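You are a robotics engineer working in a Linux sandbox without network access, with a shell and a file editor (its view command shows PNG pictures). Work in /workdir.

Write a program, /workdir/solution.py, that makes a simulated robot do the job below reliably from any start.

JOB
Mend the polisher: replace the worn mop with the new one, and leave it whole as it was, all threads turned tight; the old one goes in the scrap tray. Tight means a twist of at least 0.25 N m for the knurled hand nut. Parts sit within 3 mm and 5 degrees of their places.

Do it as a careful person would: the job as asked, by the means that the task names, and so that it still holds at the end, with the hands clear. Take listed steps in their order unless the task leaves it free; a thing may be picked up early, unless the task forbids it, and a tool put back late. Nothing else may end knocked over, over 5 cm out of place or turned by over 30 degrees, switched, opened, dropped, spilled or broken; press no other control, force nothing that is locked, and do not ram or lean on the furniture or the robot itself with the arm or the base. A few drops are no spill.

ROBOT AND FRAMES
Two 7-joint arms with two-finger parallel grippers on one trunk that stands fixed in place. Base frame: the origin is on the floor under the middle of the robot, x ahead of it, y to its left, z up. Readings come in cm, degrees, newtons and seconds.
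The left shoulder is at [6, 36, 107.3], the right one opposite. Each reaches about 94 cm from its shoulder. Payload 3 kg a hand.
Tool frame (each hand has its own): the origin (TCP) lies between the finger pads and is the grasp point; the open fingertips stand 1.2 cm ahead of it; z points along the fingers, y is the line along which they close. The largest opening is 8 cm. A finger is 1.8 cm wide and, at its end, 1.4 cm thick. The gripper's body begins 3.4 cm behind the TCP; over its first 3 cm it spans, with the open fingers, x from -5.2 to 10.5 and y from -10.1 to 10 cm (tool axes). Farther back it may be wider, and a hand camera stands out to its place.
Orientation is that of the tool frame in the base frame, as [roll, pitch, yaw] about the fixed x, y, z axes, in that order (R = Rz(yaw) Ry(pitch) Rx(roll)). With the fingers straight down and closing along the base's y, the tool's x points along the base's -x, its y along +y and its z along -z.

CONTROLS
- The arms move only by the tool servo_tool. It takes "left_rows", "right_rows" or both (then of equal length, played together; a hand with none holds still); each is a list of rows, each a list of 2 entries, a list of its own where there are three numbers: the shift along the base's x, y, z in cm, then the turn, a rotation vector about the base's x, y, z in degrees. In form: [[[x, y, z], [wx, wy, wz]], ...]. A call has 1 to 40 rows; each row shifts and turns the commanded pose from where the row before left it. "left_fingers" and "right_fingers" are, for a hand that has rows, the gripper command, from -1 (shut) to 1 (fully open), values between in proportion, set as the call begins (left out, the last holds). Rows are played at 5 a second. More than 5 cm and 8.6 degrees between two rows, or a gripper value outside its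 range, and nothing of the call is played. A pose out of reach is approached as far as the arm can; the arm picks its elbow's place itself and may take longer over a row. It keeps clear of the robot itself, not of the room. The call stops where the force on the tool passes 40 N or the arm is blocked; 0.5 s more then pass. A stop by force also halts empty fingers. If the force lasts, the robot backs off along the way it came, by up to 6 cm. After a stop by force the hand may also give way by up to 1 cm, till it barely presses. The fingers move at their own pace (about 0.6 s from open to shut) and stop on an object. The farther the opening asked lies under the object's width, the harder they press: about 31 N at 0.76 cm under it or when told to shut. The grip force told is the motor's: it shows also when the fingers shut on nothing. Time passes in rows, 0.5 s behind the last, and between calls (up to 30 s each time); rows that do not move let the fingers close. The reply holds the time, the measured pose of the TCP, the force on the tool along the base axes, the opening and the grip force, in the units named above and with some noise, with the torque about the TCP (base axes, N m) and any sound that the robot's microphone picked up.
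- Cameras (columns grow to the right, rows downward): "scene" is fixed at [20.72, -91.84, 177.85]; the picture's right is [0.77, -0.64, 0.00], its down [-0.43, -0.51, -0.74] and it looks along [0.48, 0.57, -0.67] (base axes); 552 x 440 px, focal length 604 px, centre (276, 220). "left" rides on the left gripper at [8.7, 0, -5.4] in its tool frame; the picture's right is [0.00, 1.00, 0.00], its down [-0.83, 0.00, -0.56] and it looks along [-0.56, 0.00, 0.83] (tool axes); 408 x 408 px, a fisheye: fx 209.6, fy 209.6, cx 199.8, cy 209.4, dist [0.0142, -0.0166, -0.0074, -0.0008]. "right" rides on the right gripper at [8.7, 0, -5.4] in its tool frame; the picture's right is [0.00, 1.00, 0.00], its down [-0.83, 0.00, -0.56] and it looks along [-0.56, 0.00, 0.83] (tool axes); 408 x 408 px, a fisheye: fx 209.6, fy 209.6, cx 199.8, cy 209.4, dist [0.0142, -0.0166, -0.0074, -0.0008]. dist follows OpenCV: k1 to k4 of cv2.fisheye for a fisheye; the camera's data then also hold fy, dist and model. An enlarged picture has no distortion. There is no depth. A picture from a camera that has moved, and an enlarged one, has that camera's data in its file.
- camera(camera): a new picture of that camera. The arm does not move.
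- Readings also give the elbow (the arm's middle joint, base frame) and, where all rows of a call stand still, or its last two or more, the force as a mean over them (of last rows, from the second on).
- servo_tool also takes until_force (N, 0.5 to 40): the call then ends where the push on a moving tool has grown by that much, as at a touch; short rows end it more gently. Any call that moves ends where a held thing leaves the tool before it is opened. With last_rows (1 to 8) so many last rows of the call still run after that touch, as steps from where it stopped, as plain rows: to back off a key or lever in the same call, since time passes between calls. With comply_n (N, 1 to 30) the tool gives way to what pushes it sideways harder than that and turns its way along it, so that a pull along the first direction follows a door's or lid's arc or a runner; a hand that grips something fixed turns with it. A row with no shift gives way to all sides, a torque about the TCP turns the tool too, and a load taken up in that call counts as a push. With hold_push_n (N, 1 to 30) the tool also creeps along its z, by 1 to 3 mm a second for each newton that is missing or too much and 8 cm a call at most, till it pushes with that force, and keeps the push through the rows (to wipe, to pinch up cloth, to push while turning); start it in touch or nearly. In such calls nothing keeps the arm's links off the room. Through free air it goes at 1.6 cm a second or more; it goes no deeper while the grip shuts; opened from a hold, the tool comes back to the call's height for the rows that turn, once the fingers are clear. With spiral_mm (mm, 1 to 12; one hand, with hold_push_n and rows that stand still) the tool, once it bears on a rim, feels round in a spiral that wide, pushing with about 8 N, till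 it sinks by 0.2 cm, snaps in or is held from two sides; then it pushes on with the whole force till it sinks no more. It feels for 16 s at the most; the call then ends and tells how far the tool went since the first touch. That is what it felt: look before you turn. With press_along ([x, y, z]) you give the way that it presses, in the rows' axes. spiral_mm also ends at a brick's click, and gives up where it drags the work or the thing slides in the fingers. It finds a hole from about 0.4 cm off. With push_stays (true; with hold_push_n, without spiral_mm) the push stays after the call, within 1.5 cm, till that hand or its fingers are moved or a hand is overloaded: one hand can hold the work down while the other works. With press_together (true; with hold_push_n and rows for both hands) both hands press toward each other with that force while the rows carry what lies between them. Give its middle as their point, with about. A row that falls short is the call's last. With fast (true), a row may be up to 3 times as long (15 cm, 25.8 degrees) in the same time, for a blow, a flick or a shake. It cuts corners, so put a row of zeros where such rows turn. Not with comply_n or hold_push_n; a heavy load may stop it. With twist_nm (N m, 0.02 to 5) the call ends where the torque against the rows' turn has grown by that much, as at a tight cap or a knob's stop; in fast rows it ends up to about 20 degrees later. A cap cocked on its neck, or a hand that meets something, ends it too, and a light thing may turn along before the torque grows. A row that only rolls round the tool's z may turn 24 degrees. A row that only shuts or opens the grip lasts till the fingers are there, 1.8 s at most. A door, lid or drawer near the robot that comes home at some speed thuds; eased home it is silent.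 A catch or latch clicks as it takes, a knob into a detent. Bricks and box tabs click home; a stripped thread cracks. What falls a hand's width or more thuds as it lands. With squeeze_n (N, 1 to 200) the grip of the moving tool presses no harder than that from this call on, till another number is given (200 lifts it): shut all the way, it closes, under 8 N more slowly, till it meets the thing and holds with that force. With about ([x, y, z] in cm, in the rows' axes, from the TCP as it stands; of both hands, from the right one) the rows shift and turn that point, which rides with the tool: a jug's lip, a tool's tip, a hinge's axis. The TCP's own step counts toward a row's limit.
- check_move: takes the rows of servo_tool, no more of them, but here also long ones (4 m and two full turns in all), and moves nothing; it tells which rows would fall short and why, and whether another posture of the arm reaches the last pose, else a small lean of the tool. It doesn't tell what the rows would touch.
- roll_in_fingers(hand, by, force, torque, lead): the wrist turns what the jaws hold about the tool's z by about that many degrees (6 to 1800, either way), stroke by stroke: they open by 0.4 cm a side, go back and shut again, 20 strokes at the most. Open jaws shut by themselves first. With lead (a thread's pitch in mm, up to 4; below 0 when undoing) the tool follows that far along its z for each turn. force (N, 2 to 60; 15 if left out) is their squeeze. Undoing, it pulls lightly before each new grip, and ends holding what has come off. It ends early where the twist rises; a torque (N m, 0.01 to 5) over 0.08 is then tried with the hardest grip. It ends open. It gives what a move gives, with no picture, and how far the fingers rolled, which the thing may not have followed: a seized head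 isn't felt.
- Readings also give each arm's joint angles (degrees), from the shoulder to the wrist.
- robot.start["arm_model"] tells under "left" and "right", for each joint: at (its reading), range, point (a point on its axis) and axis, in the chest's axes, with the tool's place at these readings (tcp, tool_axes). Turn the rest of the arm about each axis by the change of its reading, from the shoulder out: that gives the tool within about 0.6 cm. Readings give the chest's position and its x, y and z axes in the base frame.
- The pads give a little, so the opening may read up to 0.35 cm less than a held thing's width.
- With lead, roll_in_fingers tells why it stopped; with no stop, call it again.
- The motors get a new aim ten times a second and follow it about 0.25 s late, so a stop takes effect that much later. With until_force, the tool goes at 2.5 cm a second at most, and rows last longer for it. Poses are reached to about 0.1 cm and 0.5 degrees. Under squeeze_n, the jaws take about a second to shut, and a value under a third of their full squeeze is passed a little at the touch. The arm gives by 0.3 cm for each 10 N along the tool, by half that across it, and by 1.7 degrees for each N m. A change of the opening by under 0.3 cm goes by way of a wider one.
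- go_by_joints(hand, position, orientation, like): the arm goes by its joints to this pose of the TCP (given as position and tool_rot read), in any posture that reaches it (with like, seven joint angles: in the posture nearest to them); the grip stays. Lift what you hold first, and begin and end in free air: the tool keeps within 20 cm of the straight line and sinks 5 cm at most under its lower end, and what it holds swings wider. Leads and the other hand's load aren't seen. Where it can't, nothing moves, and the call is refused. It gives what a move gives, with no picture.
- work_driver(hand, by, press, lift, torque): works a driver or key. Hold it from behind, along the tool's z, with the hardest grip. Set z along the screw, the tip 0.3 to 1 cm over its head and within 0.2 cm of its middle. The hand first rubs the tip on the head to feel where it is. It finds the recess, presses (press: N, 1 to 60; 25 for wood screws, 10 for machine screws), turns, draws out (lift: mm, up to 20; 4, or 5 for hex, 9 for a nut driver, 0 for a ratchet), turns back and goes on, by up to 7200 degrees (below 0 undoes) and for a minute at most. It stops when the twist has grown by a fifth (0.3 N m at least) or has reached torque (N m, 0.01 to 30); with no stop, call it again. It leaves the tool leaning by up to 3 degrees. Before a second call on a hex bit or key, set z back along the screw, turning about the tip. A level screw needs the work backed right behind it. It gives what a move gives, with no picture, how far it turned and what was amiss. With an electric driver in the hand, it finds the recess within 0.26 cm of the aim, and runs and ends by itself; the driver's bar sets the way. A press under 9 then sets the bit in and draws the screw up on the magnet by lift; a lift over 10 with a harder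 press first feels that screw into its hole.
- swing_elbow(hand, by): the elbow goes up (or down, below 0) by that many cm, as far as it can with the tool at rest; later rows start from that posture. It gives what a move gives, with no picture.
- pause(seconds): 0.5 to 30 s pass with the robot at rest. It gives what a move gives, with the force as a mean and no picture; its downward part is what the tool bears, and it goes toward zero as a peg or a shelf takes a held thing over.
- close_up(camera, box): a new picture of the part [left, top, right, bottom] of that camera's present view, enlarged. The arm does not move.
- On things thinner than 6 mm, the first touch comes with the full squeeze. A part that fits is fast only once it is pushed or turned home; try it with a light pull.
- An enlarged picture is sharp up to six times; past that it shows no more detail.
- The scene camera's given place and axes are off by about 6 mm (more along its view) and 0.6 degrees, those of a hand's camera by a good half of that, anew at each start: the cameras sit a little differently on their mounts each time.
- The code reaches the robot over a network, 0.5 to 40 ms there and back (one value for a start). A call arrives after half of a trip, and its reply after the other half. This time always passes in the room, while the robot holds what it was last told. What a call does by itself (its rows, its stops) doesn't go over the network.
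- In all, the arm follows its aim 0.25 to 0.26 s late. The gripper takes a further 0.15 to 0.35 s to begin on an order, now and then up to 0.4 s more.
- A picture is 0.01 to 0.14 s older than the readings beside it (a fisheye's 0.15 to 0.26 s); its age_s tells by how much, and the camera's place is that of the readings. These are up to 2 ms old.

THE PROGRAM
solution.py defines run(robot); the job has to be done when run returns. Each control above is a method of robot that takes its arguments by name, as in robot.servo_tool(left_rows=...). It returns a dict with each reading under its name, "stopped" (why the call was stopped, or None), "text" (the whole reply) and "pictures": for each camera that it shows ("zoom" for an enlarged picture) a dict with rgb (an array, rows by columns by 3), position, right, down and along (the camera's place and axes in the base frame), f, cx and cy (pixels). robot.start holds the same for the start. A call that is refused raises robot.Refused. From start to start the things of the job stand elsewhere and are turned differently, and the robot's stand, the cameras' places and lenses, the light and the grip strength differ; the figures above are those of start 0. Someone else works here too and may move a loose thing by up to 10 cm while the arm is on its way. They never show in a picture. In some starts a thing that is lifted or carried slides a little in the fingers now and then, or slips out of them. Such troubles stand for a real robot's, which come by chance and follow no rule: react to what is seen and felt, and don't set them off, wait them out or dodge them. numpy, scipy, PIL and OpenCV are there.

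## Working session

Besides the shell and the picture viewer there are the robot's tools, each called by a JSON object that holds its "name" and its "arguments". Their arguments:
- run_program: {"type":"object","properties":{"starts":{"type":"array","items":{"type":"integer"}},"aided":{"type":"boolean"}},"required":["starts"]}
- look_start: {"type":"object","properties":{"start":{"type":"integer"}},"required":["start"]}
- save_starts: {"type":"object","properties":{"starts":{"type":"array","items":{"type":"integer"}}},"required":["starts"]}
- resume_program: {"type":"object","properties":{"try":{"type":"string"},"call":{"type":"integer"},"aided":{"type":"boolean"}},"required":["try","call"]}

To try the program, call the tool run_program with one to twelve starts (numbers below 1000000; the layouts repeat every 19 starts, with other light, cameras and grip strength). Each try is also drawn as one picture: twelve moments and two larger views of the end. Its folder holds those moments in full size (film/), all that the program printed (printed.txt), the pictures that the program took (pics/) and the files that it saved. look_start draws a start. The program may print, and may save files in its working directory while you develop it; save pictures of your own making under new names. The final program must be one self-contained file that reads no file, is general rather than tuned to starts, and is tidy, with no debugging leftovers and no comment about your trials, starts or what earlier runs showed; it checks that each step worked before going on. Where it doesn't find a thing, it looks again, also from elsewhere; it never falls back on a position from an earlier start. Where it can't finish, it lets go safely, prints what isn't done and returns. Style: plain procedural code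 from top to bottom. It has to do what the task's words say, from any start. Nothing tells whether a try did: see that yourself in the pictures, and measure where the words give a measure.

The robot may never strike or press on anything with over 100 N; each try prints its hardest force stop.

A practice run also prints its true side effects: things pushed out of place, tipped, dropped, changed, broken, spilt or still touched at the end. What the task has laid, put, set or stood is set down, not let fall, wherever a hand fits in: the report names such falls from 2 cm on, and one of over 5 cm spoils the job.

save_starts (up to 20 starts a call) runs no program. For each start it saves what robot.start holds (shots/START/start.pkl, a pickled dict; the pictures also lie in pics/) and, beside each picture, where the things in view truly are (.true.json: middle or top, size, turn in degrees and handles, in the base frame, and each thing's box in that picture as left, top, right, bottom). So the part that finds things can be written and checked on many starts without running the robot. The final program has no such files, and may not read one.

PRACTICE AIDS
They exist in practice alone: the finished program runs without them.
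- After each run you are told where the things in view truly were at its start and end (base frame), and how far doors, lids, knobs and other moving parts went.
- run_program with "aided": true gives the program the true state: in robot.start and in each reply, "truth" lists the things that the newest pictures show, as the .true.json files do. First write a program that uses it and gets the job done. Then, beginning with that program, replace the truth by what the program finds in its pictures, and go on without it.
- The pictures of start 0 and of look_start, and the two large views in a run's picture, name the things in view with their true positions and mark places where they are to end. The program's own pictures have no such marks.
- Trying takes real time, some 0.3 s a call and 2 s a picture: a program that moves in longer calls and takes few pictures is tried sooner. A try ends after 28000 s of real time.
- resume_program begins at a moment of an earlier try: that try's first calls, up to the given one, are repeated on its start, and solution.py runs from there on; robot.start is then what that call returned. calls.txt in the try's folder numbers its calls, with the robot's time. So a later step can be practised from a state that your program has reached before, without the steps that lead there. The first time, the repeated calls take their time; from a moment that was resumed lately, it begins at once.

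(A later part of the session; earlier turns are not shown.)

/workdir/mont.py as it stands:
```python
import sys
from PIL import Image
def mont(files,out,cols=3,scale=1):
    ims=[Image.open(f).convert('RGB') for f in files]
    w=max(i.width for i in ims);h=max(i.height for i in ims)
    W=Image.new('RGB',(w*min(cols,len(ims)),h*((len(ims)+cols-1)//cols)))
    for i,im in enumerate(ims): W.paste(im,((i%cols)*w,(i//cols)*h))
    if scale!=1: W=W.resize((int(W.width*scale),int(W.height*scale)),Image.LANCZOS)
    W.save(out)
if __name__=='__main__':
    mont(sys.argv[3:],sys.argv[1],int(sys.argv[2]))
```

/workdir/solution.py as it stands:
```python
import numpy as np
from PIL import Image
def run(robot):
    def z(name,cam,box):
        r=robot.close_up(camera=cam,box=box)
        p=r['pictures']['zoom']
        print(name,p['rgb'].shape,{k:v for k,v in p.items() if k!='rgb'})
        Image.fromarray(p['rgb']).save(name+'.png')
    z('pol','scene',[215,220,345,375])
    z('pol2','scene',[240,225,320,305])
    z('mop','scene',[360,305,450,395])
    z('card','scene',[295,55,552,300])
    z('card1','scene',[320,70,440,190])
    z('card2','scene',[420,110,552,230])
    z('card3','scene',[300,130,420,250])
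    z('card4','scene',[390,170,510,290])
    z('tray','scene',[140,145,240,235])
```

View /workdir/pics/a.png

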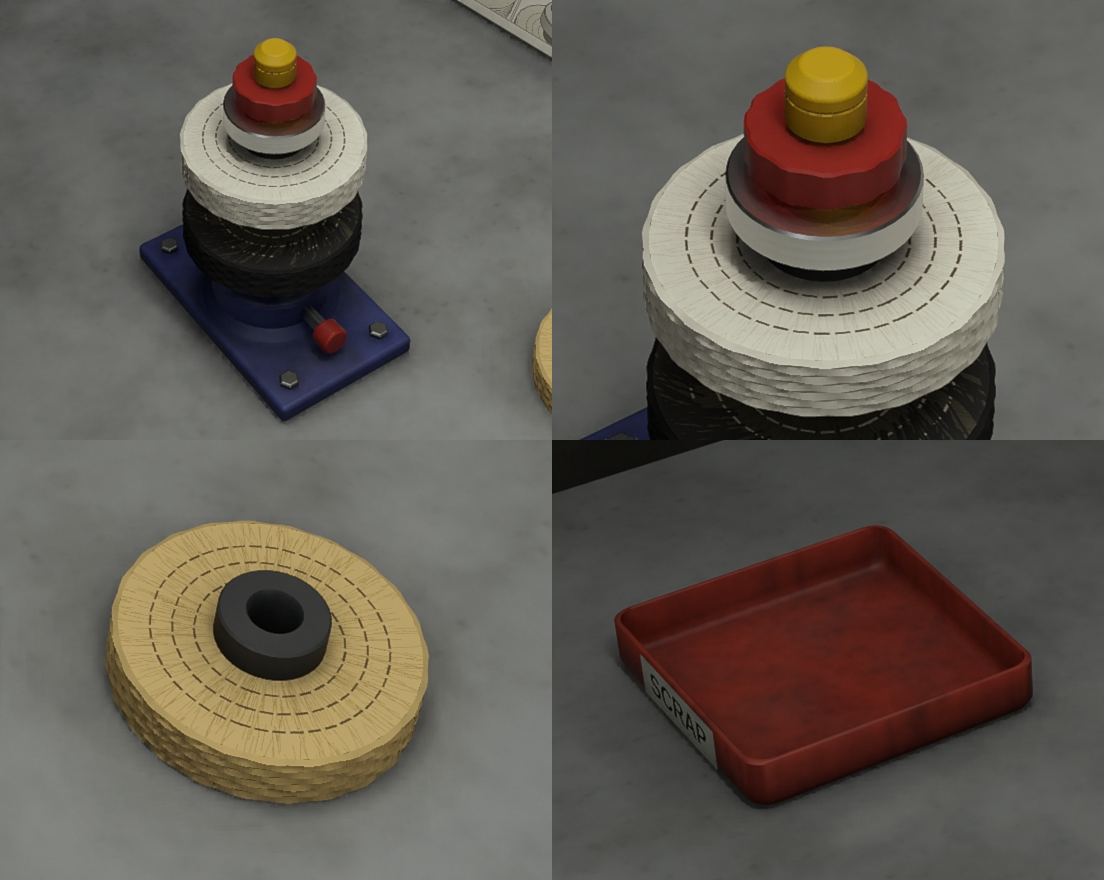

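View /workdir/pics/b.png

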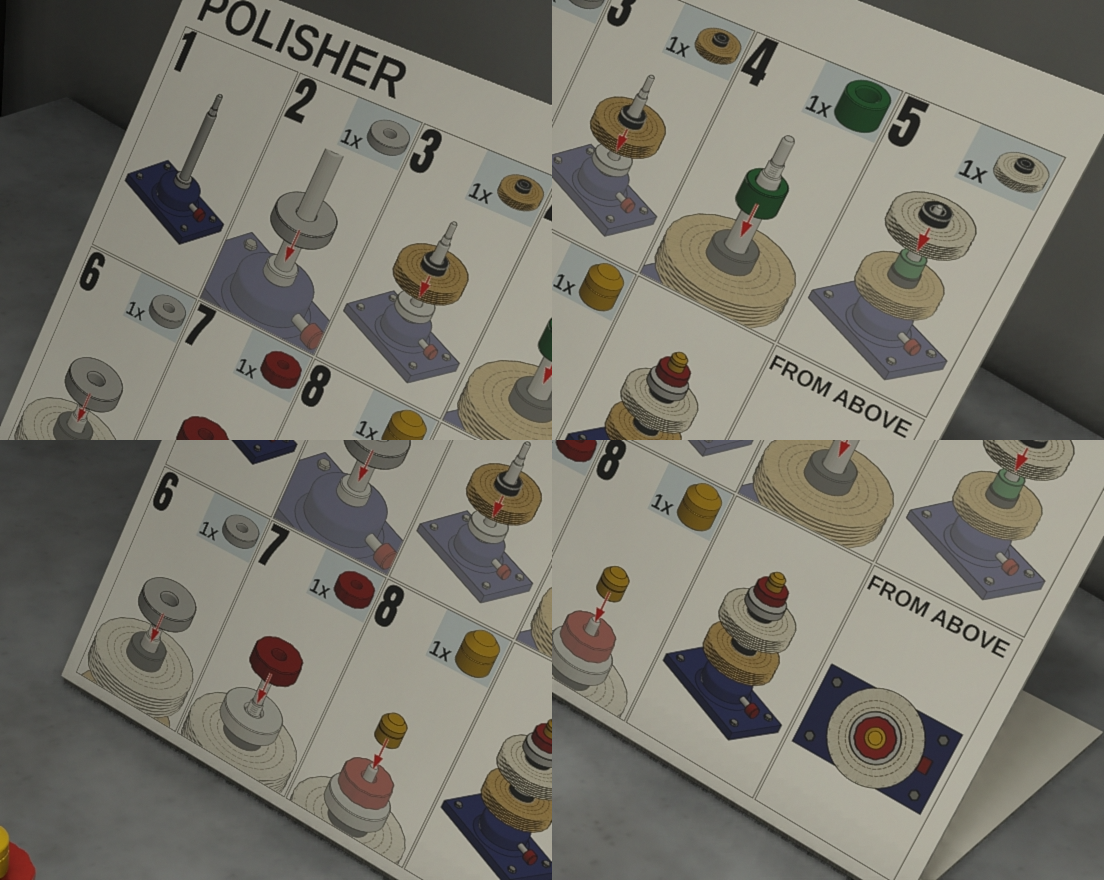

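```bash
cd /workdir; cat > base.py <<'E'
import numpy as np, cv2
from PIL import Image
from scipy.spatial.transform import Rotation as Rot
S={}
def note(r):
    S['r']=r; return r
def pose(h):
    r=S['r']
    return np.array(r[h+'_position'],float), Rot.from_euler('xyz',r[h+'_tool_rot'],degrees=True).as_matrix()
def move(robot,h,p=None,R=None,step=4.5,turn=8.0,**kw):
    p0,R0=pose(h)
    p=p0 if p is None else np.array(p,float); R=R0 if R is None else R
    w=Rot.from_matrix(R@R0.T).as_rotvec(degrees=True); d=p-p0
    n=int(max(1,np.ceil(np.linalg.norm(d)/step),np.ceil(np.linalg.norm(w)/turn)))
    k=n
    while k>0:
        m=min(k,40); k-=m
        r=note(robot.servo_tool(**{h+'_rows':[[(d/n).tolist(),(w/n).tolist()]]*m},**kw))
        if r['stopped']: print('STOP',r['stopped']); break
    return r
def show(h,tag=''):
    r=S['r']; print(tag,'t',r['t'],r[h+'_position'],r[h+'_tool_rot'],'F',r[h+'_wrist_force'],'T',r[h+'_ft_torque'],'w',r[h+'_grip_width'],r[h+'_gripper_force'],'q',r[h+'_joint angles'],r['stopped'])
def rays(c,uv):
    uv=np.array(uv,float).reshape(-1,2)
    x=(uv[:,0]-c['cx'])/c['f']; y=(uv[:,1]-c['cy'])/c.get('fy',c['f'])
    if c.get('model')=='fisheye':
        td=np.hypot(x,y)+1e-12; t=td.copy(); k=c['dist']
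        for _ in range(12): t=td/(1+k[0]*t**2+k[1]*t**4+k[2]*t**6+k[3]*t**8)
        v=np.c_[x/td*np.sin(t),y/td*np.sin(t),np.cos(t)]
    else: v=np.c_[x,y,np.ones_like(x)]
    v=v@np.array([c['right'],c['down'],c['along']])
    return v/np.linalg.norm(v,axis=1)[:,None]
def project(c,P):
    v=(np.array(P,float).reshape(-1,3)-c['position'])@np.array([c['right'],c['down'],c['along']]).T
    if c.get('model')=='fisheye':
        r=np.hypot(v[:,0],v[:,1])+1e-12; t=np.arctan2(r,v[:,2]); k=c['dist']
        s=t*(1+k[0]*t**2+k[1]*t**4+k[2]*t**6+k[3]*t**8)/r
    else: s=1/v[:,2]
    return np.c_[c['cx']+c['f']*v[:,0]*s,c['cy']+c.get('fy',c['f'])*v[:,1]*s]
def zoom_at(robot,cam,c,P,rad):
    uv=project(c,P)[0]; h=rad*c['f']/np.linalg.norm(np.array(P)-c['position'])
    return robot.close_up(camera=cam,box=[int(uv[0]-h),int(uv[1]-h),int(uv[0]+h),int(uv[1]+h)])['pictures']['zoom']
def toolR(az,tilt,up=False):
    """fingers lean by tilt from straight down, pointing toward azimuth az; camera underneath unless up"""
    R=Rot.from_euler('z',az,degrees=True)*Rot.from_euler('y',-tilt,degrees=True)
    B=np.diag([1.,-1,-1]) if up else np.diag([-1.,1,-1])
    return R.as_matrix()@B
E
cat > mk.sh <<'E'
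#!/bin/bash
cat /workdir/base.py $1 > /workdir/solution.py
E
chmod +x mk.sh
cat > e1.py <<'E'
def run(robot):
    note(robot.start); c=robot.start['pictures']['scene']
    P=np.array([70,-40,100.])
    v=P-c['position']; v/=np.linalg.norm(v)
    y=v; z=np.array([0,0,-1.]); z-=y*(z@y); z/=np.linalg.norm(z); x=np.cross(y,z)
    R=np.c_[x,y,z]
    r=move(robot,'right',P,R); show('right'); print(r['text']); print(r.keys(), r['pictures'].keys())
    zoom_at(robot,'scene',c,P-4*z+2*x,11)
    zoom_at(robot,'scene',c,P-1*z,4)
    r=robot.camera(camera='scene'); print(r.keys())
    # view from the fingertips' side/back
    R2=Rot.from_rotvec(z*np.pi/2).as_matrix()@R
    move(robot,'right',P,R2); show('right')
    zoom_at(robot,'scene',c,P-4*z,12)
    zoom_at(robot,'scene',c,P-1*z,6)
    move(robot,'right',P,R)
    R2=Rot.from_rotvec(-z*np.pi/2).as_matrix()@R
    move(robot,'right',P,R2); show('right')
    zoom_at(robot,'scene',c,P-4*z,12)
    zoom_at(robot,'scene',c,P-1*z,6)
E
./mk.sh e1.py
```

```text
(no output)
```

{"name": "run_program", "arguments": {"starts": [5], "aided": true}}

```text
start 5: the program ran to its end; ended at 12 s after 11 calls; force stops 0; side effects: none; picture: runs/003_start5/film.png
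truly, at the start (base frame, cm): new mop middle [79.5, -35.8, 75.6], turned -87.0 degrees; cotton mop middle [78.5, -14.0, 86.8], turned -90.0 degrees; clamp flange middle [78.5, -14.0, 89.0], turned -90.0 degrees; knurled hand nut middle [78.5, -14.0, 90.5], turned -90.0 degrees; end cap middle [78.5, -14.0, 92.4], turned -90.0 degrees; worn mop middle [78.5, -14.0, 81.6], turned -90.0 degrees; scrap tray top [84.5, 28.0, 74.4], turned -90.0 degrees
truly, at the end (base frame, cm): new mop middle [79.5, -35.8, 75.6], turned -87.0 degrees; cotton mop middle [78.5, -14.0, 86.8], turned -90.0 degrees; clamp flange middle [78.5, -14.0, 89.0], turned -90.0 degrees; knurled hand nut middle [78.5, -14.0, 90.5], turned -90.0 degrees; end cap middle [78.5, -14.0, 92.4], turned -90.0 degrees; worn mop middle [78.5, -14.0, 81.6], turned -90.0 degrees; scrap tray top [84.5, 28.0, 74.4], turned -90.0 degrees; leaflet middle [106.2, -27.9, 87.3], turned -77.0 degrees
 t 2.7 [70.3, -40.03, 100.0] [-132.9, 0.1, 175.9] F [-0.4, 0.2, -0.9] T [0.0, -0.01, -0.01] w 8.0 0.0 q [3.6, 27.2, 5.6, 96.0, -49.7, 77.3, 33.8] None
t: 2.7
left_position: [62.23, 29.63, 114.71]
left_tool_rot: [180.0, 0.0, -180.0]
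left_wrist_force: [-0.2, -0.6, -0.3]
left_ft_torque: [0.0, 0.0, 0.03]
left_grip_width: 8.0
left_gripper_force: 0.1
left_joint angles: [2.0, 0.7, 4.5, 106.3, -0.1, 73.0, 6.5]
left_elbow: [14.69, 34.87, 138.92]
right_position: [70.3, -40.03, 100.0]
right_tool_rot: [-132.9, 0.1, 175.9]
right_wrist_force: [-0.4, 0.2, -0.9]
right_ft_torque: [0.0, -0.01, -0.01]
right_grip_width: 8.0
right_gripper_force: 0.0
right_joint angles: [3.6, 27.2, 5.6, 96.0, -49.7, 77.3, 33.8]
right_elbow: [27.47, -33.95, 131.56]
right joints allow a turn about the tool's z of: [90.0, -240.0]
chest position: [0.0, 0.02, 107.31]
chest axes: [[1.0, 0.0, 0.0], [0.0, 1.0, 0.0], [0.0, 0.0, 1.0]]
dict_keys(['stopped', 'text', 't', 'left_position', 'left_tool_rot', 'left_wrist_force', 'left_ft_torque', 'left_grip_width', 'left_gripper_force', 'left_joint angles', 'left_elbow', 'right_position', 'right_tool_rot', 'right_wrist_force', 'right_ft_torque', 'right_grip_width', 'right_gripper_force', 'right_joint angles', 'right_elbow', "right joints allow a turn about the tool's z of", 'chest position', 'chest axes', 'truth', 'pictures']) dict_keys([])
dict_keys(['stopped', 'text', 'taken', 'truth', 'pictures'])
 t 5.8 [69.66, -40.22, 100.05] [-179.8, 46.7, 85.9] F [-0.5, 0.0, -0.3] T [0.02, 0.01, 0.01] w 8.0 0.0 q [26.3, 27.3, -21.7, 98.6, -38.5, 70.6, 118.3] None
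 t 12.4 [70.05, -40.0, 99.96] [179.6, -47.1, -93.9] F [-0.5, 0.2, -1.0] T [-0.03, 0.01, 0.0] w 8.0 0.1 q [10.4, 26.7, -2.5, 96.8, -46.4, 75.5, -57.8] None
```

```bash
cd /workdir/runs/003_start5; ls pics; cat calls.txt | cut -c1-200; python3 /workdir/mont.py /workdir/pics/a.png 3 pics/*zoom.png; cat pics/*zoom.json
```

```text
000_left.json
000_left.png
000_right.json
000_right.png
000_scene.json
000_scene.png
002_zoom.json
002_zoom.png
003_zoom.json
003_zoom.png
004_scene.json
004_scene.png
006_zoom.json
006_zoom.png
007_zoom.json
007_zoom.png
011_zoom.json
011_zoom.png
012_zoom.json
012_zoom.png
1 2.7 s servo_tool
2 2.7 s close_up
3 2.7 s close_up
4 2.7 s camera
5 5.8 s servo_tool
6 5.8 s close_up
7 5.9 s close_up
8 9.5 s servo_tool
9 12.4 s servo_tool
10 12.4 s close_up
11 12.5 s close_up
{"position": [66.59, -85.96, 149.55], "right": [0.9909, -0.1345, 0.0], "down": [-0.0846, -0.623, -0.7776], "along": [0.1046, 0.7705, -0.6288], "f": 1351.2, "cx": 377.5, "cy": 106.7, "age_s": 0.02}{"position": [66.59, -85.96, 149.55], "right": [0.9909, -0.1345, 0.0], "down": [-0.0846, -0.623, -0.7776], "along": [0.1046, 0.7705, -0.6288], "f": 3743.5, "cx": 438.3, "cy": -259.7, "age_s": 0.04}{"position": [66.59, -85.96, 149.55], "right": [0.9909, -0.1345, 0.0], "down": [-0.0846, -0.623, -0.7776], "along": [0.1046, 0.7705, -0.6288], "f": 1241.0, "cx": 332.2, "cy": 117.2, "age_s": 0.034}{"position": [66.59, -85.96, 149.55], "right": [0.9909, -0.1345, 0.0], "down": [-0.0846, -0.623, -0.7776], "along": [0.1046, 0.7705, -0.6288], "f": 2482.1, "cx": 386.0, "cy": -95.7, "age_s": 0.02}{"position": [66.59, -85.96, 149.55], "right": [0.9909, -0.1345, 0.0], "down": [-0.0846, -0.623, -0.7776], "along": [0.1046, 0.7705, -0.6288], "f": 1241.0, "cx": 332.2, "cy": 117.2, "age_s": 0.041}{"position":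 [66.59, -85.96, 149.55], "right": [0.9909, -0.1345, 0.0], "down": [-0.0846, -0.623, -0.7776], "along": [0.1046, 0.7705, -0.6288], "f": 2482.1, "cx": 386.0, "cy": -95.7, "age_s": 0.028}
```

View /workdir/pics/a.png

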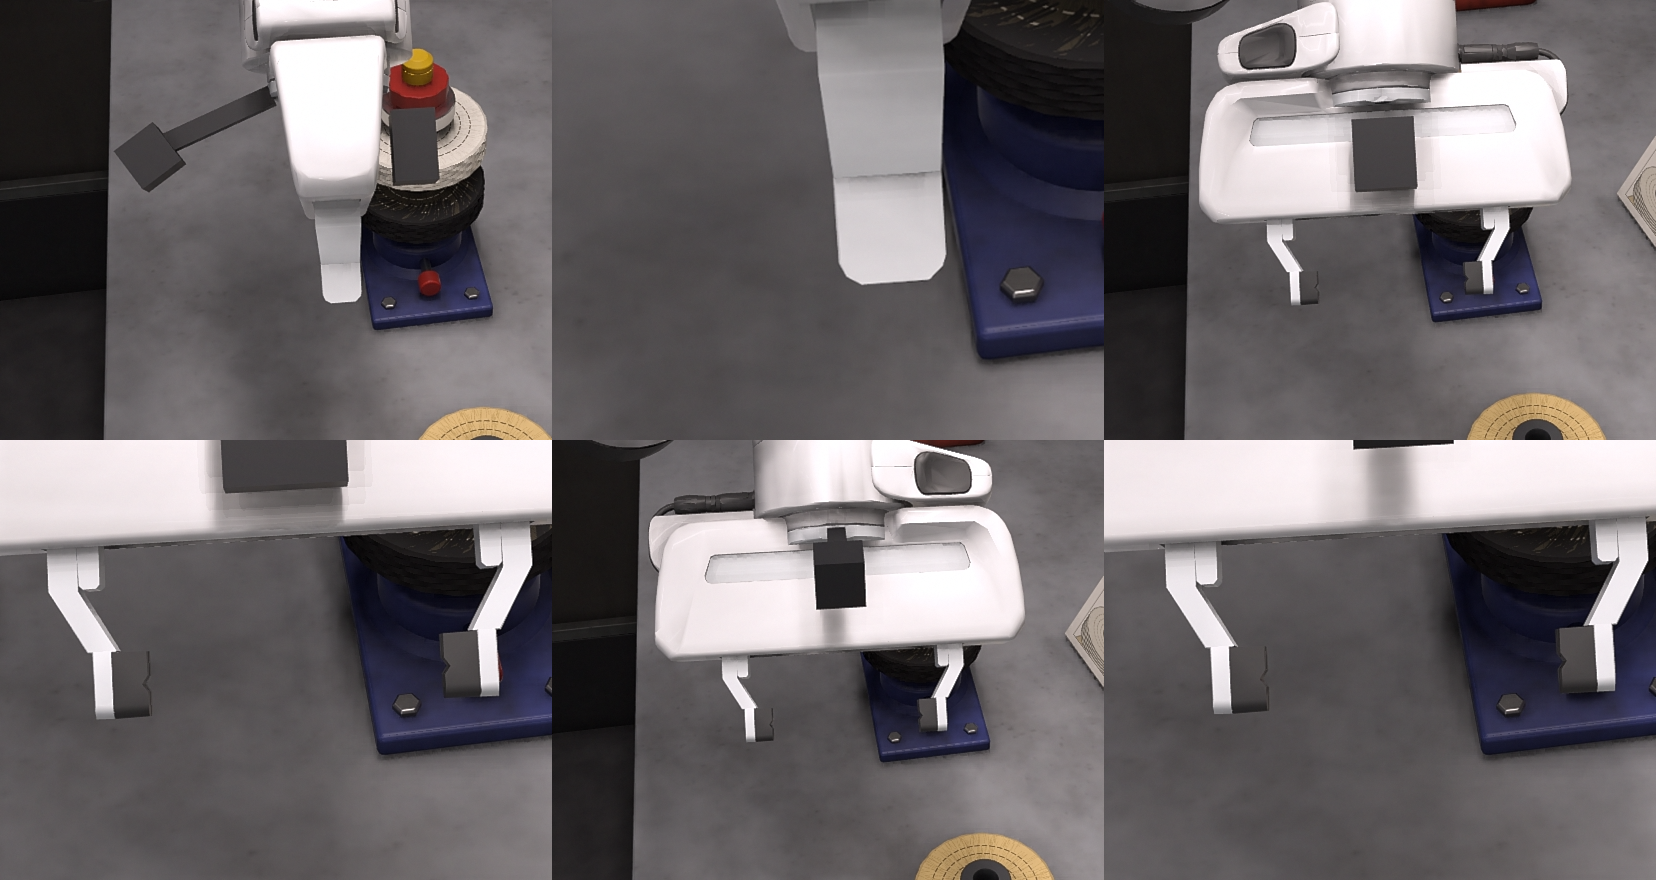

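```bash
cd /workdir; cat > g1.py <<'E'
from base import *
import json
c=json.load(open('runs/003_start5/pics/002_zoom.json')); c={k:np.array(v) for k,v in c.items()}
im=cv2.imread('runs/003_start5/pics/002_zoom.png'); k=3
im=cv2.resize(im,None,fx=k,fy=k,interpolation=cv2.INTER_CUBIC)
p=np.array([70.3,-40.03,100]);R=Rot.from_euler('xyz',[-132.9,0.1,175.9],degrees=True).as_matrix()
tip=project(c,p+R@[0,-4.5,1.2])[0]; print(tip)
off=np.array([341.5,302.5])-tip; print(off)
for x in range(-7,13):
    a,b=((project(c,[p+R@[x,0,2],p+R@[x,0,-13]])+off)*k).astype(int); cv2.line(im,tuple(a),tuple(b),(0,255,0) if x%5 else (0,0,255),1); cv2.putText(im,str(x),tuple(a),0,.6,(0,255,255),1)
for z in range(-13,3):
    a,b=((project(c,[p+R@[-7,0,z],p+R@[12,0,z]])+off)*k).astype(int); cv2.line(im,tuple(a),tuple(b),(0,255,0) if z%5 else (0,0,255),1); cv2.putText(im,str(z),tuple(a),0,.6,(0,255,255),1)
cv2.imwrite('pics/a.png',im[:1050,250:])
E
python3 g1.py
```

```text
[328.58093884 326.7299476 ]
[ 12.91906116 -24.2299476 ]
```

View /workdir/pics/a.png

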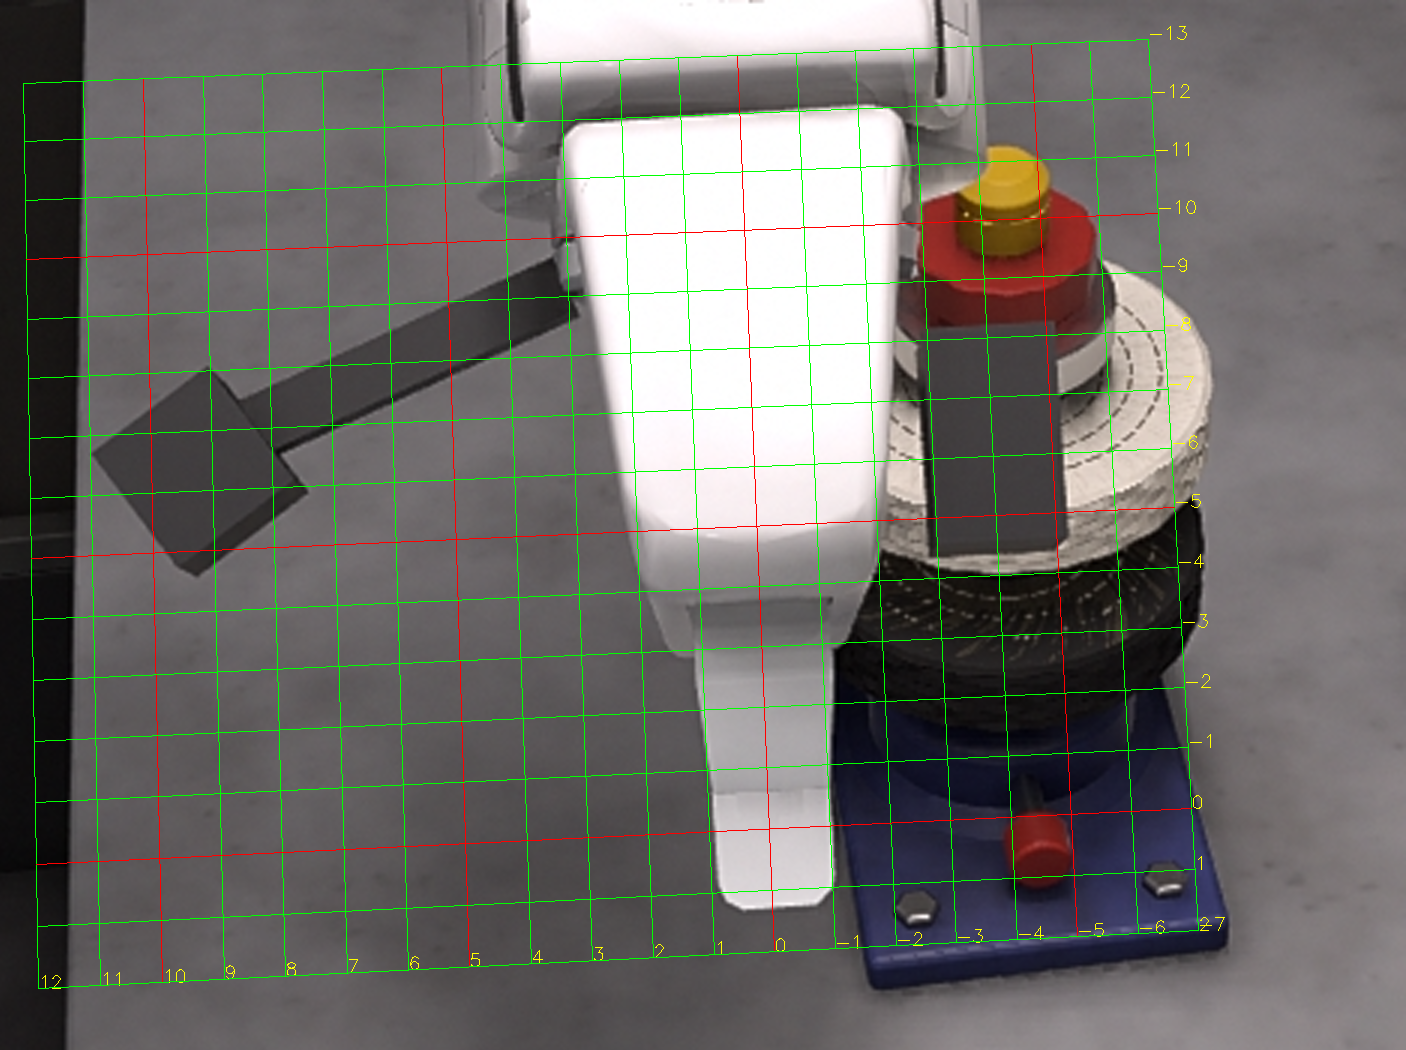

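```bash
cd /workdir; cat > kin.py <<'E'
from base import *
import pickle
from scipy.optimize import least_squares
st=pickle.load(open('/workdir/shots/0/start.pkl','rb'))
def fk(h,q):
    m=st['arm_model'][h]; R=np.eye(3); t=np.array(st['chest position'],float); pts=[];axs=[]
    for i in range(7):
        p=np.array(m['point'][i]); a=np.array(m['axis'][i]); a=a/np.linalg.norm(a)
        pts.append(R@p+t); axs.append(R@a)
        Q=cv2.Rodrigues(a*np.radians(q[i]-m['at'][i]))[0]
        t=t+R@(p-Q@p); R=R@Q
    return R@np.array(m['tcp'])+t, R@np.array(m['tool_axes']).T, np.array(pts), np.array(axs)
def ik(h,p,R,q0,w=0.02,qref=None):
    lo,hi=np.array(st['arm_model'][h]['range']).T
    qref=np.array(q0 if qref is None else qref,float)
    def f(q):
        a,B,_,_=fk(h,q)
        return np.r_[(a-p)*5,Rot.from_matrix(B@R.T).as_rotvec(degrees=True)*3,w*(q-qref)]
    s=least_squares(f,np.clip(q0,lo+1,hi-1),bounds=(lo,hi),max_nfev=60)
    return s.x,np.linalg.norm(s.fun[:6])
if __name__=='__main__':
    np.set_printoptions(precision=0,suppress=True,linewidth=150)
    q0=[10,30,0,90,0,60,0]
    for P in [(78.5,-19,83.2),(78.5,-14,83.2),(78.5,-14,96),(78.5,-40,77.2),(91.8,-36,77.2),(68,0,77.2)]:
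      print(P)
      for az in [0,20,40,60,75,90,110,130,-30,-60,-90]:
        out=[]
        for s in [[10,30,0,90,-60,50,100],[10,30,0,90,60,50,-100],[10,30,0,90,0,10,-180],[10,30,0,90,-140,30,60]]:
            q,e=ik('right',np.array(P),toolR(az,65,True),s)
            if e<0.5:
                pts=fk('right',q)[2]; out.append(f'{q} wz {pts[4][2]:.0f} ez {pts[3][2]:.0f}')
        print('  ',az,' | '.join(out))
E
python3 kin.py
```

```text
(78.5, -19, 83.2)
   0 [  36.   49.  -25.   93. -156.   21.    2.] wz 100 ez 122
   20 [ -49.   93.   72.   95. -164.   26. -101.] wz 91 ez 103
   40 [  8.  45.   3.  96. 128.  34.  31.] wz 99 ez 124 | [ -19.   66.   25.   92.  -58.  -33. -172.] wz 84 ez 113 | [ -19.   66.   25.   92.  -58.  -33. -172.] wz 84 ez 113 | [ -39.   85.   62.   76. -164.   -7.  -97.] wz 91 ez 106
   60 [-49.  90.  68.  99. -27.   9. 110.] wz 89 ez 104
   75 [-46.  88.  69.  91. -11.  29.  91.] wz 92 ez 106 | [ 1. 52.  3. 85. 83. 59. 48.] wz 97 ez 120
   90 [-37.  81.  61.  76.   4.  51.  77.] wz 94 ez 108 | [ 2. 60. -2. 72. 72. 74. 51.] wz 97 ez 116
   110 [-17.  90.  54.  33.   5.  90.  70.] wz 95 ez 103
   130 
   -30 [  74.   90.  -66.  100.   31.    4. -115.] wz 89 ez 104 | [  74.   89.  -66.  100.   29.    4. -114.] wz 89 ez 105 | [  19.   47.    0.   94. -106.   46.  -42.] wz 98 ez 123
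   -60 [ 24.  58.   2.  76. -76.  71. -50.] wz 97 ez 117 | [ 65.  80. -61.  80.  -5.  46. -77.] wz 94 ez 109 | [ 63.  77. -57.  80. -13.  46. -73.] wz 94 ez 110 | [ 14.  59.  17.  75. -86.  78. -49.] wz 97 ez 117
   -90 
(78.5, -14, 83.2)
   0 [  52.   68.  -37.   99.   22.  -33. -153.] wz 85 ez 113 | [  52.   67.  -37.   99.   23.  -33. -153.] wz 85 ez 113 | [  40.   51.  -26.   89. -145.   19.   -5.] wz 100 ez 121
   20 
   40 [-32.  79.  57. 102. -11. -23. 119.] wz 88 ez 109 | [ -12.   66.   24.   92.  -49.  -33. -177.] wz 84 ez 113 | [ -12.   66.   24.   92.  -49.  -33. -177.] wz 84 ez 113 | [ -34.   85.   62.   75. -164.   -3.  -95.] wz 91 ez 106
   60 [-42.  90.  67.  97. -29.   5. 114.] wz 89 ez 104
   75 [-41.  89.  69.  90. -14.  25.  94.] wz 91 ez 105 | [ 3. 53.  5. 84. 84. 54. 49.] wz 97 ez 120
   90 [-34.  83.  63.  76.   2.  47.  79.] wz 93 ez 107 | [ 5. 60.  0. 71. 73. 70. 53.] wz 97 ez 116
   110 [-13.  90.  55.  33.   5.  87.  72.] wz 94 ez 102
   130 
   -30 [  77.   91.  -68.   96.   25.   10. -108.] wz 89 ez 104 | [  76.   89.  -68.   96.   21.   10. -105.] wz 90 ez 105 | [  20.   50.    5.   90. -103.   51.  -45.] wz 98 ez 121
   -60 [ 27.  62.   3.  67. -73.  75. -53.] wz 97 ez 115 | [ 64.  81. -59.  71.  -6.  54. -76.] wz 94 ez 108 | [ 60.  76. -51.  71. -18.  55. -70.] wz 95 ez 110 | [ 18.  64.  20.  67. -86.  83. -52.] wz 97 ez 114
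   -90 
(78.5, -14, 96)
   0 [  53.   49.  -37.  108.   22.  -27. -164.] wz 97 ez 123 | [  40.   45.  -17.  104.   38.  -31. -191.] wz 97 ez 124 | [  57.   49.  -49.   86. -157.    2.   17.] wz 112 ez 124
   20 [ -17.   42.   37.   92. -164.   12.  -41.] wz 111 ez 126
   40 [-35.  61.  62. 109.   3. -19. 119.] wz 101 ez 119 | [  -5.   47.   12.   96.  -61.  -33. -150.] wz 98 ez 123 | [ -24.   52.   38.  103.  -47.  -23. -179.] wz 97 ez 122 | [ -32.   63.   58.   80. -164.   -7.  -74.] wz 107 ez 117
   60 [-45.  74.  71. 104. -19.   7. 119.] wz 101 ez 113 | [ -49.   98.   85.   97.  -73.   23. -209.] wz 98 ez 102
   75 [-45.  77.  74.  95. -11.  28. 103.] wz 103 ez 112 | [ 6. 39.  2. 90. 81. 57. 58.] wz 109 ez 127
   90 [-37.  70.  66.  82.   8.  50.  85.] wz 105 ez 115 | [ 6. 46. -2. 77. 72. 74. 60.] wz 109 ez 123
   110 [-20.  75.  56.  49.  10.  84.  77.] wz 106 ez 111 | [ 4. 64. -2. 45. 62. 97. 64.] wz 108 ez 113
   130 
   -30 [  80.   77.  -73.  102.   21.   12. -117.] wz 101 ez 112 | [  79.   75.  -72.  102.   17.   12. -114.] wz 101 ez 113 | [ 17.  36.   9.  96. -96.  51. -56.] wz 109 ez 128
   -60 [ 26.  49.   6.  73. -72.  79. -60.] wz 109 ez 122 | [ 68.  69. -62.  77. -11.  56. -82.] wz 106 ez 115 | [ 63.  63. -54.  77. -23.  58. -76.] wz 107 ez 118 | [ 17.  51.  21.  73. -82.  85. -59.] wz 109 ez 121
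   -90 
(78.5, -40, 77.2)
   0 
   20 [-54.  86.  55. 103. -19. -27. 119.] wz 82 ez 105 | [ -42.   76.   36.   98.  -40.  -33. -203.] wz 79 ez 109 | [ -43.   76.   36.   98.  -40.  -33. -203.] wz 79 ez 109 | [ -62.   98.   66.   81. -164.    1. -110.] wz 83 ez 100
   40 [-65.  96.  64.  99. -33.   2. 111.] wz 83 ez 100
   60 [-63.  92.  66.  90. -10.  29.  84.] wz 87 ez 103
   75 [-53.  85.  58.  76.   5.  51.  71.] wz 89 ez 106 | [-13.  65.  -4.  71.  75.  75.  46.] wz 91 ez 113
   90 [-41.  87.  51.  52.   7.  76.  66.] wz 89 ez 104 | [-15.  77.  -6.  48.  65.  90.  50.] wz 91 ez 106
   110 
   130 
   -30 [ 54.  97. -64.  78. 155.  -4. 119.] wz 82 ez 100 | [  45.   83.  -47.   99.   40.  -25. -143.] wz 80 ez 106 | [  33.   75.  -30.   93.   54.  -33. -173.] wz 78 ez 109 | [  20.   54.  -23.   94. -128.   28.  -14.] wz 94 ez 120
   -60 [ 14.  56.  -9.  88. -87.  51. -40.] wz 92 ez 118 | [ 59.  96. -67.  94.  20.  21. -93.] wz 86 ez 101 | [ 58.  93. -66.  94.  13.  20. -89.] wz 86 ez 102 | [  4.  56.   3.  88. -95.  58. -40.] wz 92 ez 118
   -90 [ 10.  71.   1.  60. -65.  82. -49.] wz 91 ez 110 | [ 42.  87. -56.  64.  -3.  65. -69.] wz 89 ez 105 | [ 38.  82. -48.  64. -14.  66. -65.] wz 89 ez 106 | [  0.  72.  19.  59. -81.  89. -47.] wz 91 ez 109
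(91.8, -36, 77.2)
   0 [-14.  92.  44.  51.  17. -26. 119.] wz 82 ez 100 | [   8.   87.  -24.   54.  -10.  -25. -147.] wz 79 ez 101 | [   0.   85.   -1.   55.   -0.  -25. -179.] wz 78 ez 102 | [  -5.   88.    8.   25. -164.   -3.  -25.] wz 93 ez 100
   20 [-31.  96.  60.  62. -15. -10. 119.] wz 82 ez 100
   40 [-36.  99.  69.  57.  -9.  16.  95.] wz 85 ez 99
   60 
   75 
   90 
   110 
   130 
   -30 [  35.   99.  -67.   62.   15.    2. -106.] wz 84 ez 99 | [  35.   99.  -67.   62.   15.    2. -106.] wz 84 ez 99 | [   1.   74.    2.   55. -109.   31.  -56.] wz 90 ez 108
   -60 
   -90 
(68, 0, 77.2)
   0 [ 86.  95. -61.  77. 153.  -9. 119.] wz 82 ez 100 | [  83.   85.  -50.  101.   46.  -21. -142.] wz 80 ez 105 | [  68.   75.  -29.   91.   64.  -33. -181.] wz 78 ez 109 | [  41.   50.   -7.   98. -127.   38.  -24.] wz 93 ez 121
   20 [  45.   50.  -14.   98. -162.   31.    1.] wz 94 ez 121
   40 
   60 [-26.  88.  56. 105. -26. -19. 119.] wz 82 ez 104 | [  -7.   75.   29.   91.  -63.  -33. -180.] wz 78 ez 109 | [  -7.   75.   29.   91.  -63.  -33. -180.] wz 78 ez 109 | [ -25.   95.   63.   76. -164.   -9. -108.] wz 83 ez 101
   75 [-34.  97.  65. 101. -34.   4. 110.] wz 83 ez 100 | [ 7. 54. 20. 95. 98. 38. 32.] wz 93 ez 120
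   90 [-33.  95.  67.  94. -19.  24.  91.] wz 86 ez 101 | [12. 56.  9. 89. 84. 53. 40.] wz 92 ez 118
   110 [-22.  87.  61.  77.  -1.  52.  73.] wz 88 ez 105 | [16. 64.  1. 73. 69. 73. 46.] wz 92 ez 114
   130 [-3. 92. 53. 39.  2. 88. 65.] wz 89 ez 101 | [16. 84. -0. 36. 56. 97. 53.] wz 91 ez 102
   -30 [ 93.  93. -66.  94.  15.  24. -88.] wz 86 ez 102 | [ 91.  90. -65.  95.   7.  24. -84.] wz 87 ez 104 | [ 31.  56.  13.  89. -98.  66. -41.] wz 92 ez 118
   -60 [ 40.  71.   7.  59. -69.  87. -47.] wz 91 ez 110 | [ 72.  84. -51.  63.  -9.  69. -65.] wz 89 ez 106 | [ 68.  79. -42.  62. -20.  70. -61.] wz 90 ez 107 | [ 31.  74.  25.  58. -84.  95. -46.] wz 92 ez 109
   -90 
```

```bash
cd /workdir; cat > g2.py <<'E'
from base import *
import pickle
tiles=[]
for s in range(19):
    c=pickle.load(open(f'shots/{s}/start.pkl','rb'))['pictures']['scene']
    X,Y=np.meshgrid(np.arange(125,50,-1/3),np.arange(45,-75,-1/3),indexing='ij')
    uv=project(c,np.c_[X.ravel(),Y.ravel(),np.full(X.size,74)]).astype(np.float32).reshape(*X.shape,2)
    im=cv2.remap(c['rgb'],uv[...,0],uv[...,1],cv2.INTER_LINEAR)
    for x in range(60,125,10): cv2.line(im,(0,(125-x)*3),(360,(125-x)*3),(0,120,0),1); cv2.putText(im,str(x),(0,(125-x)*3),0,.35,(255,255,0),1)
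    for y in range(-60,45,20): cv2.line(im,((45-y)*3,0),((45-y)*3,225),(0,120,0),1); cv2.putText(im,str(y),((45-y)*3,220),0,.35,(255,255,0),1)
    cv2.putText(im,str(s),(330,15),0,.5,(255,0,0),2)
    tiles.append(im)
tiles.append(tiles[0]*0)
Image.fromarray(np.vstack([np.hstack(tiles[i:i+4]) for i in range(0,20,4)])).save('pics/a.png')
E
python3 g2.py
```

```text
(no output)
```

View /workdir/pics/a.png

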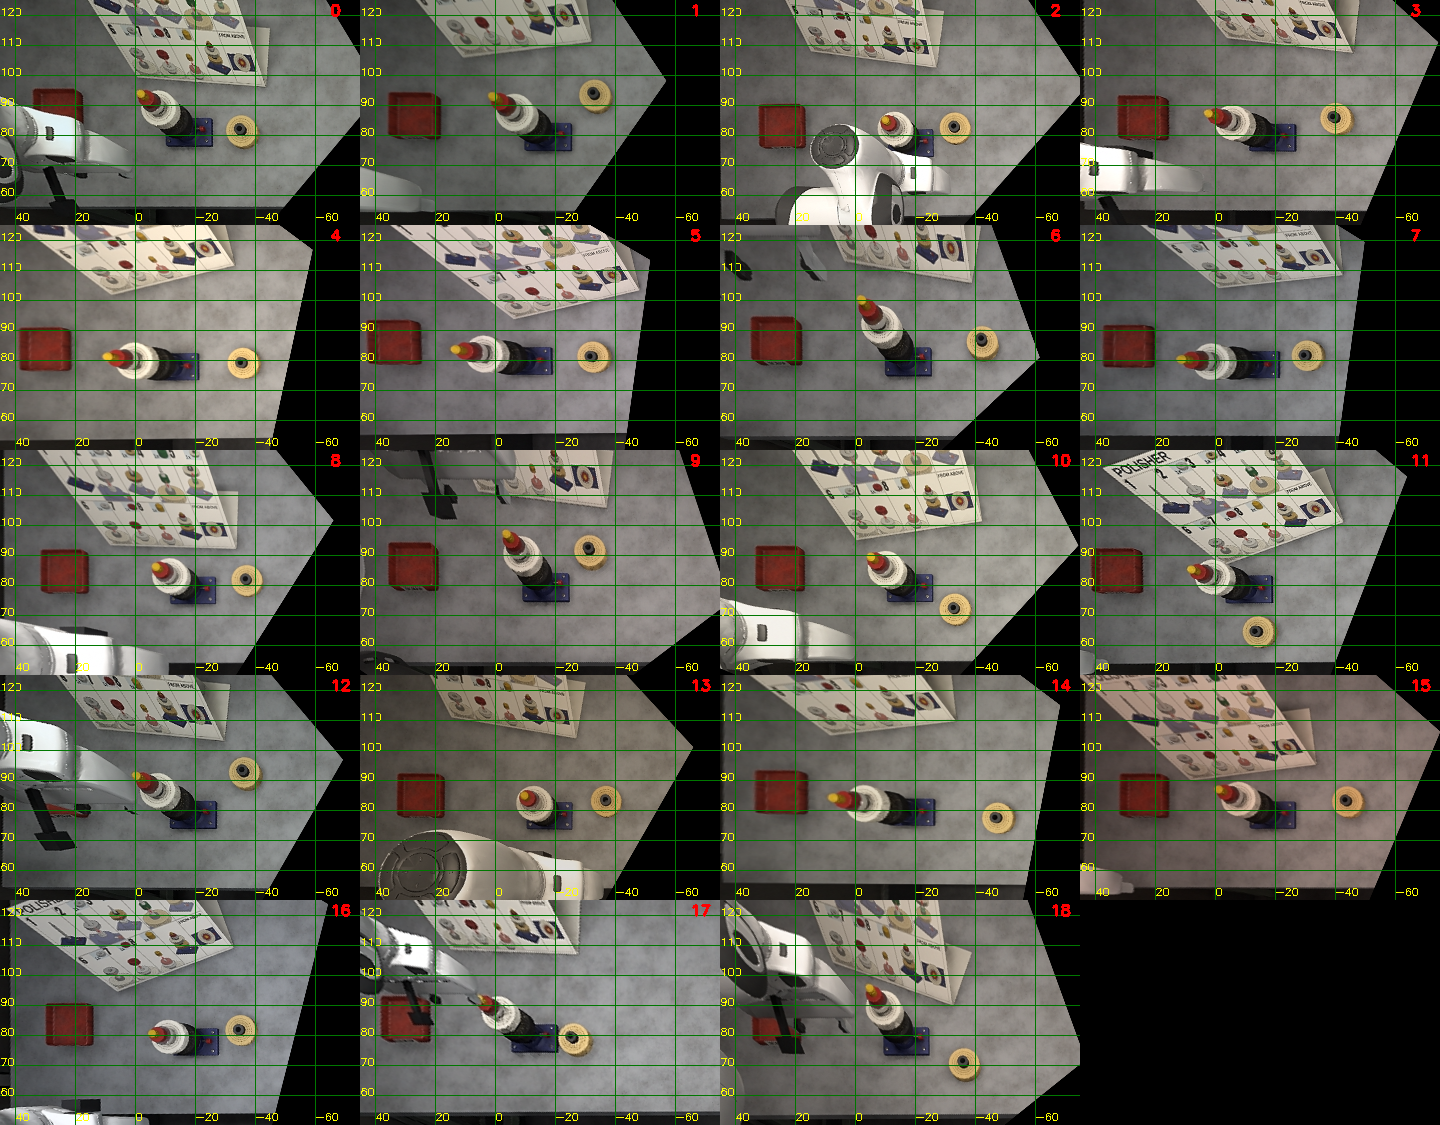

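```bash
cd /workdir; cat >> base.py <<'E'
Z=[[0,0,0],[0,0,0]]
def rows(robot,h,rs,**kw):
    return note(robot.servo_tool(**{h+'_rows':rs},**kw))
def fingers(robot,h,w,n=4,**kw):
    return rows(robot,h,[Z]*n,**{h+'_fingers':float(np.clip(w/4-1,-1,1))},**kw)
def goto(robot,h,p,R=None,**kw):
    R=pose(h)[1] if R is None else R
    move(robot,h,p,R,**kw); rows(robot,h,[Z]*2)
    return move(robot,h,p,R)
def truth(name):
    for t in S['r']['truth']:
        if t['name']==name: return t
def hand(robot,h='right'):
    r=robot.camera(camera=h); S['truth']=r.get('truth'); return r['pictures'][h]
def ptruth(robot):
    r=robot.camera(camera='scene')
    for t in r['truth']: print('     ',t['name'],t.get('centre',t.get('top')),t['size'],t['yaw'],t.get('tilt'))
    return r['pictures']['scene']
E
cat > e2.py <<'E'
def run(robot):
    note(robot.start); c=robot.start['pictures']['scene']; h='right'
    A=np.array([78.5,-19,0]); up=np.array([0,0,1.])
    R=toolR(80,0,True)
    move(robot,h,A+102*up,R); show(h)
    for i in range(3): note(robot.pause(seconds=0.5)); show(h)
    goto(robot,h,A+102*up,R); show(h)
    k=hand(robot); zoom_at(robot,h,k,A+92*up,6)
    fingers(robot,h,4)
    goto(robot,h,A+92.9*up,R); show(h)
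    k=hand(robot); zoom_at(robot,h,k,A+92*up,4)
    r=fingers(robot,h,0,6); show(h,'grip')
    for i in range(8):
        r=rows(robot,h,[[[0,0,0.15],[0,0,0]],Z,Z,Z]); show(h,'pull'); 
        if 'sound' in r['text']: print(r['text'])
        if abs(r[h+'_wrist_force'][2])>28: break
    ptruth(robot); zoom_at(robot,'scene',c,A+92*up,6)
    rows(robot,h,[[[0,0,0.5],[0,0,0]]]*6,until_force=15); show(h)
    ptruth(robot); zoom_at(robot,'scene',c,A+92*up,6)
E
./mk.sh e2.py
```

```text
(no output)
```

{"name": "run_program", "arguments": {"starts": [1], "aided": true}}

```text
start 1: the program ran to its end; ended at 29 s after 29 calls; force stops 0; side effects: ph cap is still touched; picture: runs/004_start1/film.png
truly, at the start (base frame, cm): new mop middle [91.4, -34.7, 75.6], turned -147.0 degrees; cotton mop middle [78.5, -19.0, 86.8], turned -90.0 degrees; clamp flange middle [78.5, -19.0, 89.0], turned -90.0 degrees; knurled hand nut middle [78.5, -19.0, 90.5], turned -90.0 degrees; end cap middle [78.5, -19.0, 92.4], turned -90.0 degrees; worn mop middle [78.5, -19.0, 81.6], turned -90.0 degrees; scrap tray top [84.5, 23.0, 74.4], turned -90.0 degrees
truly, at the end (base frame, cm): new mop middle [91.4, -34.7, 75.6], turned -147.0 degrees; cotton mop middle [78.5, -19.0, 86.8], turned -90.0 degrees; clamp flange middle [78.5, -19.0, 89.0], turned -90.0 degrees; knurled hand nut middle [78.5, -19.0, 90.5], turned -90.0 degrees; end cap middle [78.4, -18.9, 96.7], turned -89.0 degrees; worn mop middle [78.5, -19.0, 81.6], turned -90.0 degrees; scrap tray top [84.5, 23.0, 74.4], turned -90.0 degrees; leaflet middle [116.6, -10.8, 87.3], turned -82.0 degrees
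0.02, 0.15, 0.01] w 2.12 38.1 q [10.8, 44.0, 3.3, 74.0, -2.5, 62.1, 114.5] None
pull t 17.3 [78.48, -19.01, 92.92] [-179.9, -0.1, 79.9] F [2.6, 0.8, -2.8] T [0.03, 0.14, -0.01] w 2.12 38.2 q [10.8, 44.0, 3.3, 74.0, -2.5, 62.1, 114.5] None
pull t 18.6 [78.48, -19.01, 92.93] [-180.0, -0.1, 79.9] F [0.5, -0.7, -8.0] T [0.01, 0.09, -0.02] w 2.11 37.8 q [10.8, 43.9, 3.3, 74.1, -2.5, 62.0, 114.5] None
pull t 20.0 [78.48, -18.95, 93.37] [179.7, 0.0, 79.9] F [0.3, -0.4, 0.1] T [-0.02, -0.02, 0.01] w 2.11 38.0 q [10.9, 43.5, 3.3, 74.3, -2.6, 62.0, 114.6] None
pull t 21.3 [78.46, -18.97, 93.54] [179.7, -0.1, 79.9] F [0.6, -0.8, -0.8] T [-0.01, -0.03, -0.02] w 2.11 38.1 q [10.9, 43.4, 3.3, 74.2, -2.6, 62.2, 114.6] None
pull t 22.6 [78.46, -18.96, 93.63] [179.7, -0.1, 79.9] F [-1.1, 0.5, -0.1] T [0.01, 0.02, -0.01] w 2.11 38.5 q [10.9, 43.3, 3.3, 74.1, -2.6, 62.4, 114.6] None
pull t 24.0 [78.47, -18.94, 93.82] [179.8, -0.1, 79.9] F [-0.8, 0.5, 0.0] T [0.02, 0.0, 0.02] w 2.11 38.2 q [10.9, 43.2, 3.3, 74.0, -2.6, 62.6, 114.6] None
pull t 25.3 [78.47, -18.94, 93.91] [179.8, -0.1, 79.9] F [-0.1, -0.2, -0.3] T [-0.01, -0.02, -0.02] w 2.11 38.1 q [11.0, 43.1, 3.2, 74.0, -2.6, 62.7, 114.6] None
pull t 26.7 [78.48, -18.97, 94.15] [179.8, -0.1, 79.9] F [-0.4, 0.0, -0.7] T [0.03, -0.02, 0.02] w 2.11 38.1 q [11.0, 43.0, 3.2, 73.9, -2.5, 62.9, 114.5] None
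      new mop [91.4, -34.7, 75.6] [10.0, 10.0, 3.2] -147.0 0
      cotton mop [78.5, -19.0, 86.8] [10.0, 10.0, 3.2] -90.0 0
      clamp flange [78.5, -19.0, 89.0] [5.4, 5.4, 1.2] -90.0 0
      knurled hand nut [78.5, -19.0, 90.5] [4.4, 4.4, 1.8] -90.0 0
      end cap [78.5, -18.9, 93.7] [2.2, 2.2, 1.9] -89.0 0
      worn mop [78.5, -19.0, 81.6] [10.0, 10.0, 3.2] -90.0 0
      scrap tray [84.5, 23.0, 74.4] [12.8, 12.8] -90.0 None
      leaflet [116.6, -10.8, 87.3] [42.0, 19.3, 26.5] -82.0 0
 t 28.5 [78.43, -18.96, 97.16] [179.7, -0.1, 79.9] F [0.5, -0.5, -0.1] T [-0.01, 0.01, -0.01] w 2.11 37.5 q [11.1, 41.2, 3.1, 72.4, -2.3, 66.1, 114.4] None
      new mop [91.4, -34.7, 75.6] [10.0, 10.0, 3.2] -147.0 0
      cotton mop [78.5, -19.0, 86.8] [10.0, 10.0, 3.2] -90.0 0
      clamp flange [78.5, -19.0, 89.0] [5.4, 5.4, 1.2] -90.0 0
      knurled hand nut [78.5, -19.0, 90.5] [4.4, 4.4, 1.8] -90.0 0
      end cap [78.4, -18.9, 96.7] [2.2, 2.2, 1.9] -89.0 0
      worn mop [78.5, -19.0, 81.6] [10.0, 10.0, 3.2] -90.0 0
      scrap tray [84.5, 23.0, 74.4] [12.8, 12.8] -90.0 None
      leaflet [116.6, -10.8, 87.3] [42.0, 19.3, 26.5] -82.0 0
```

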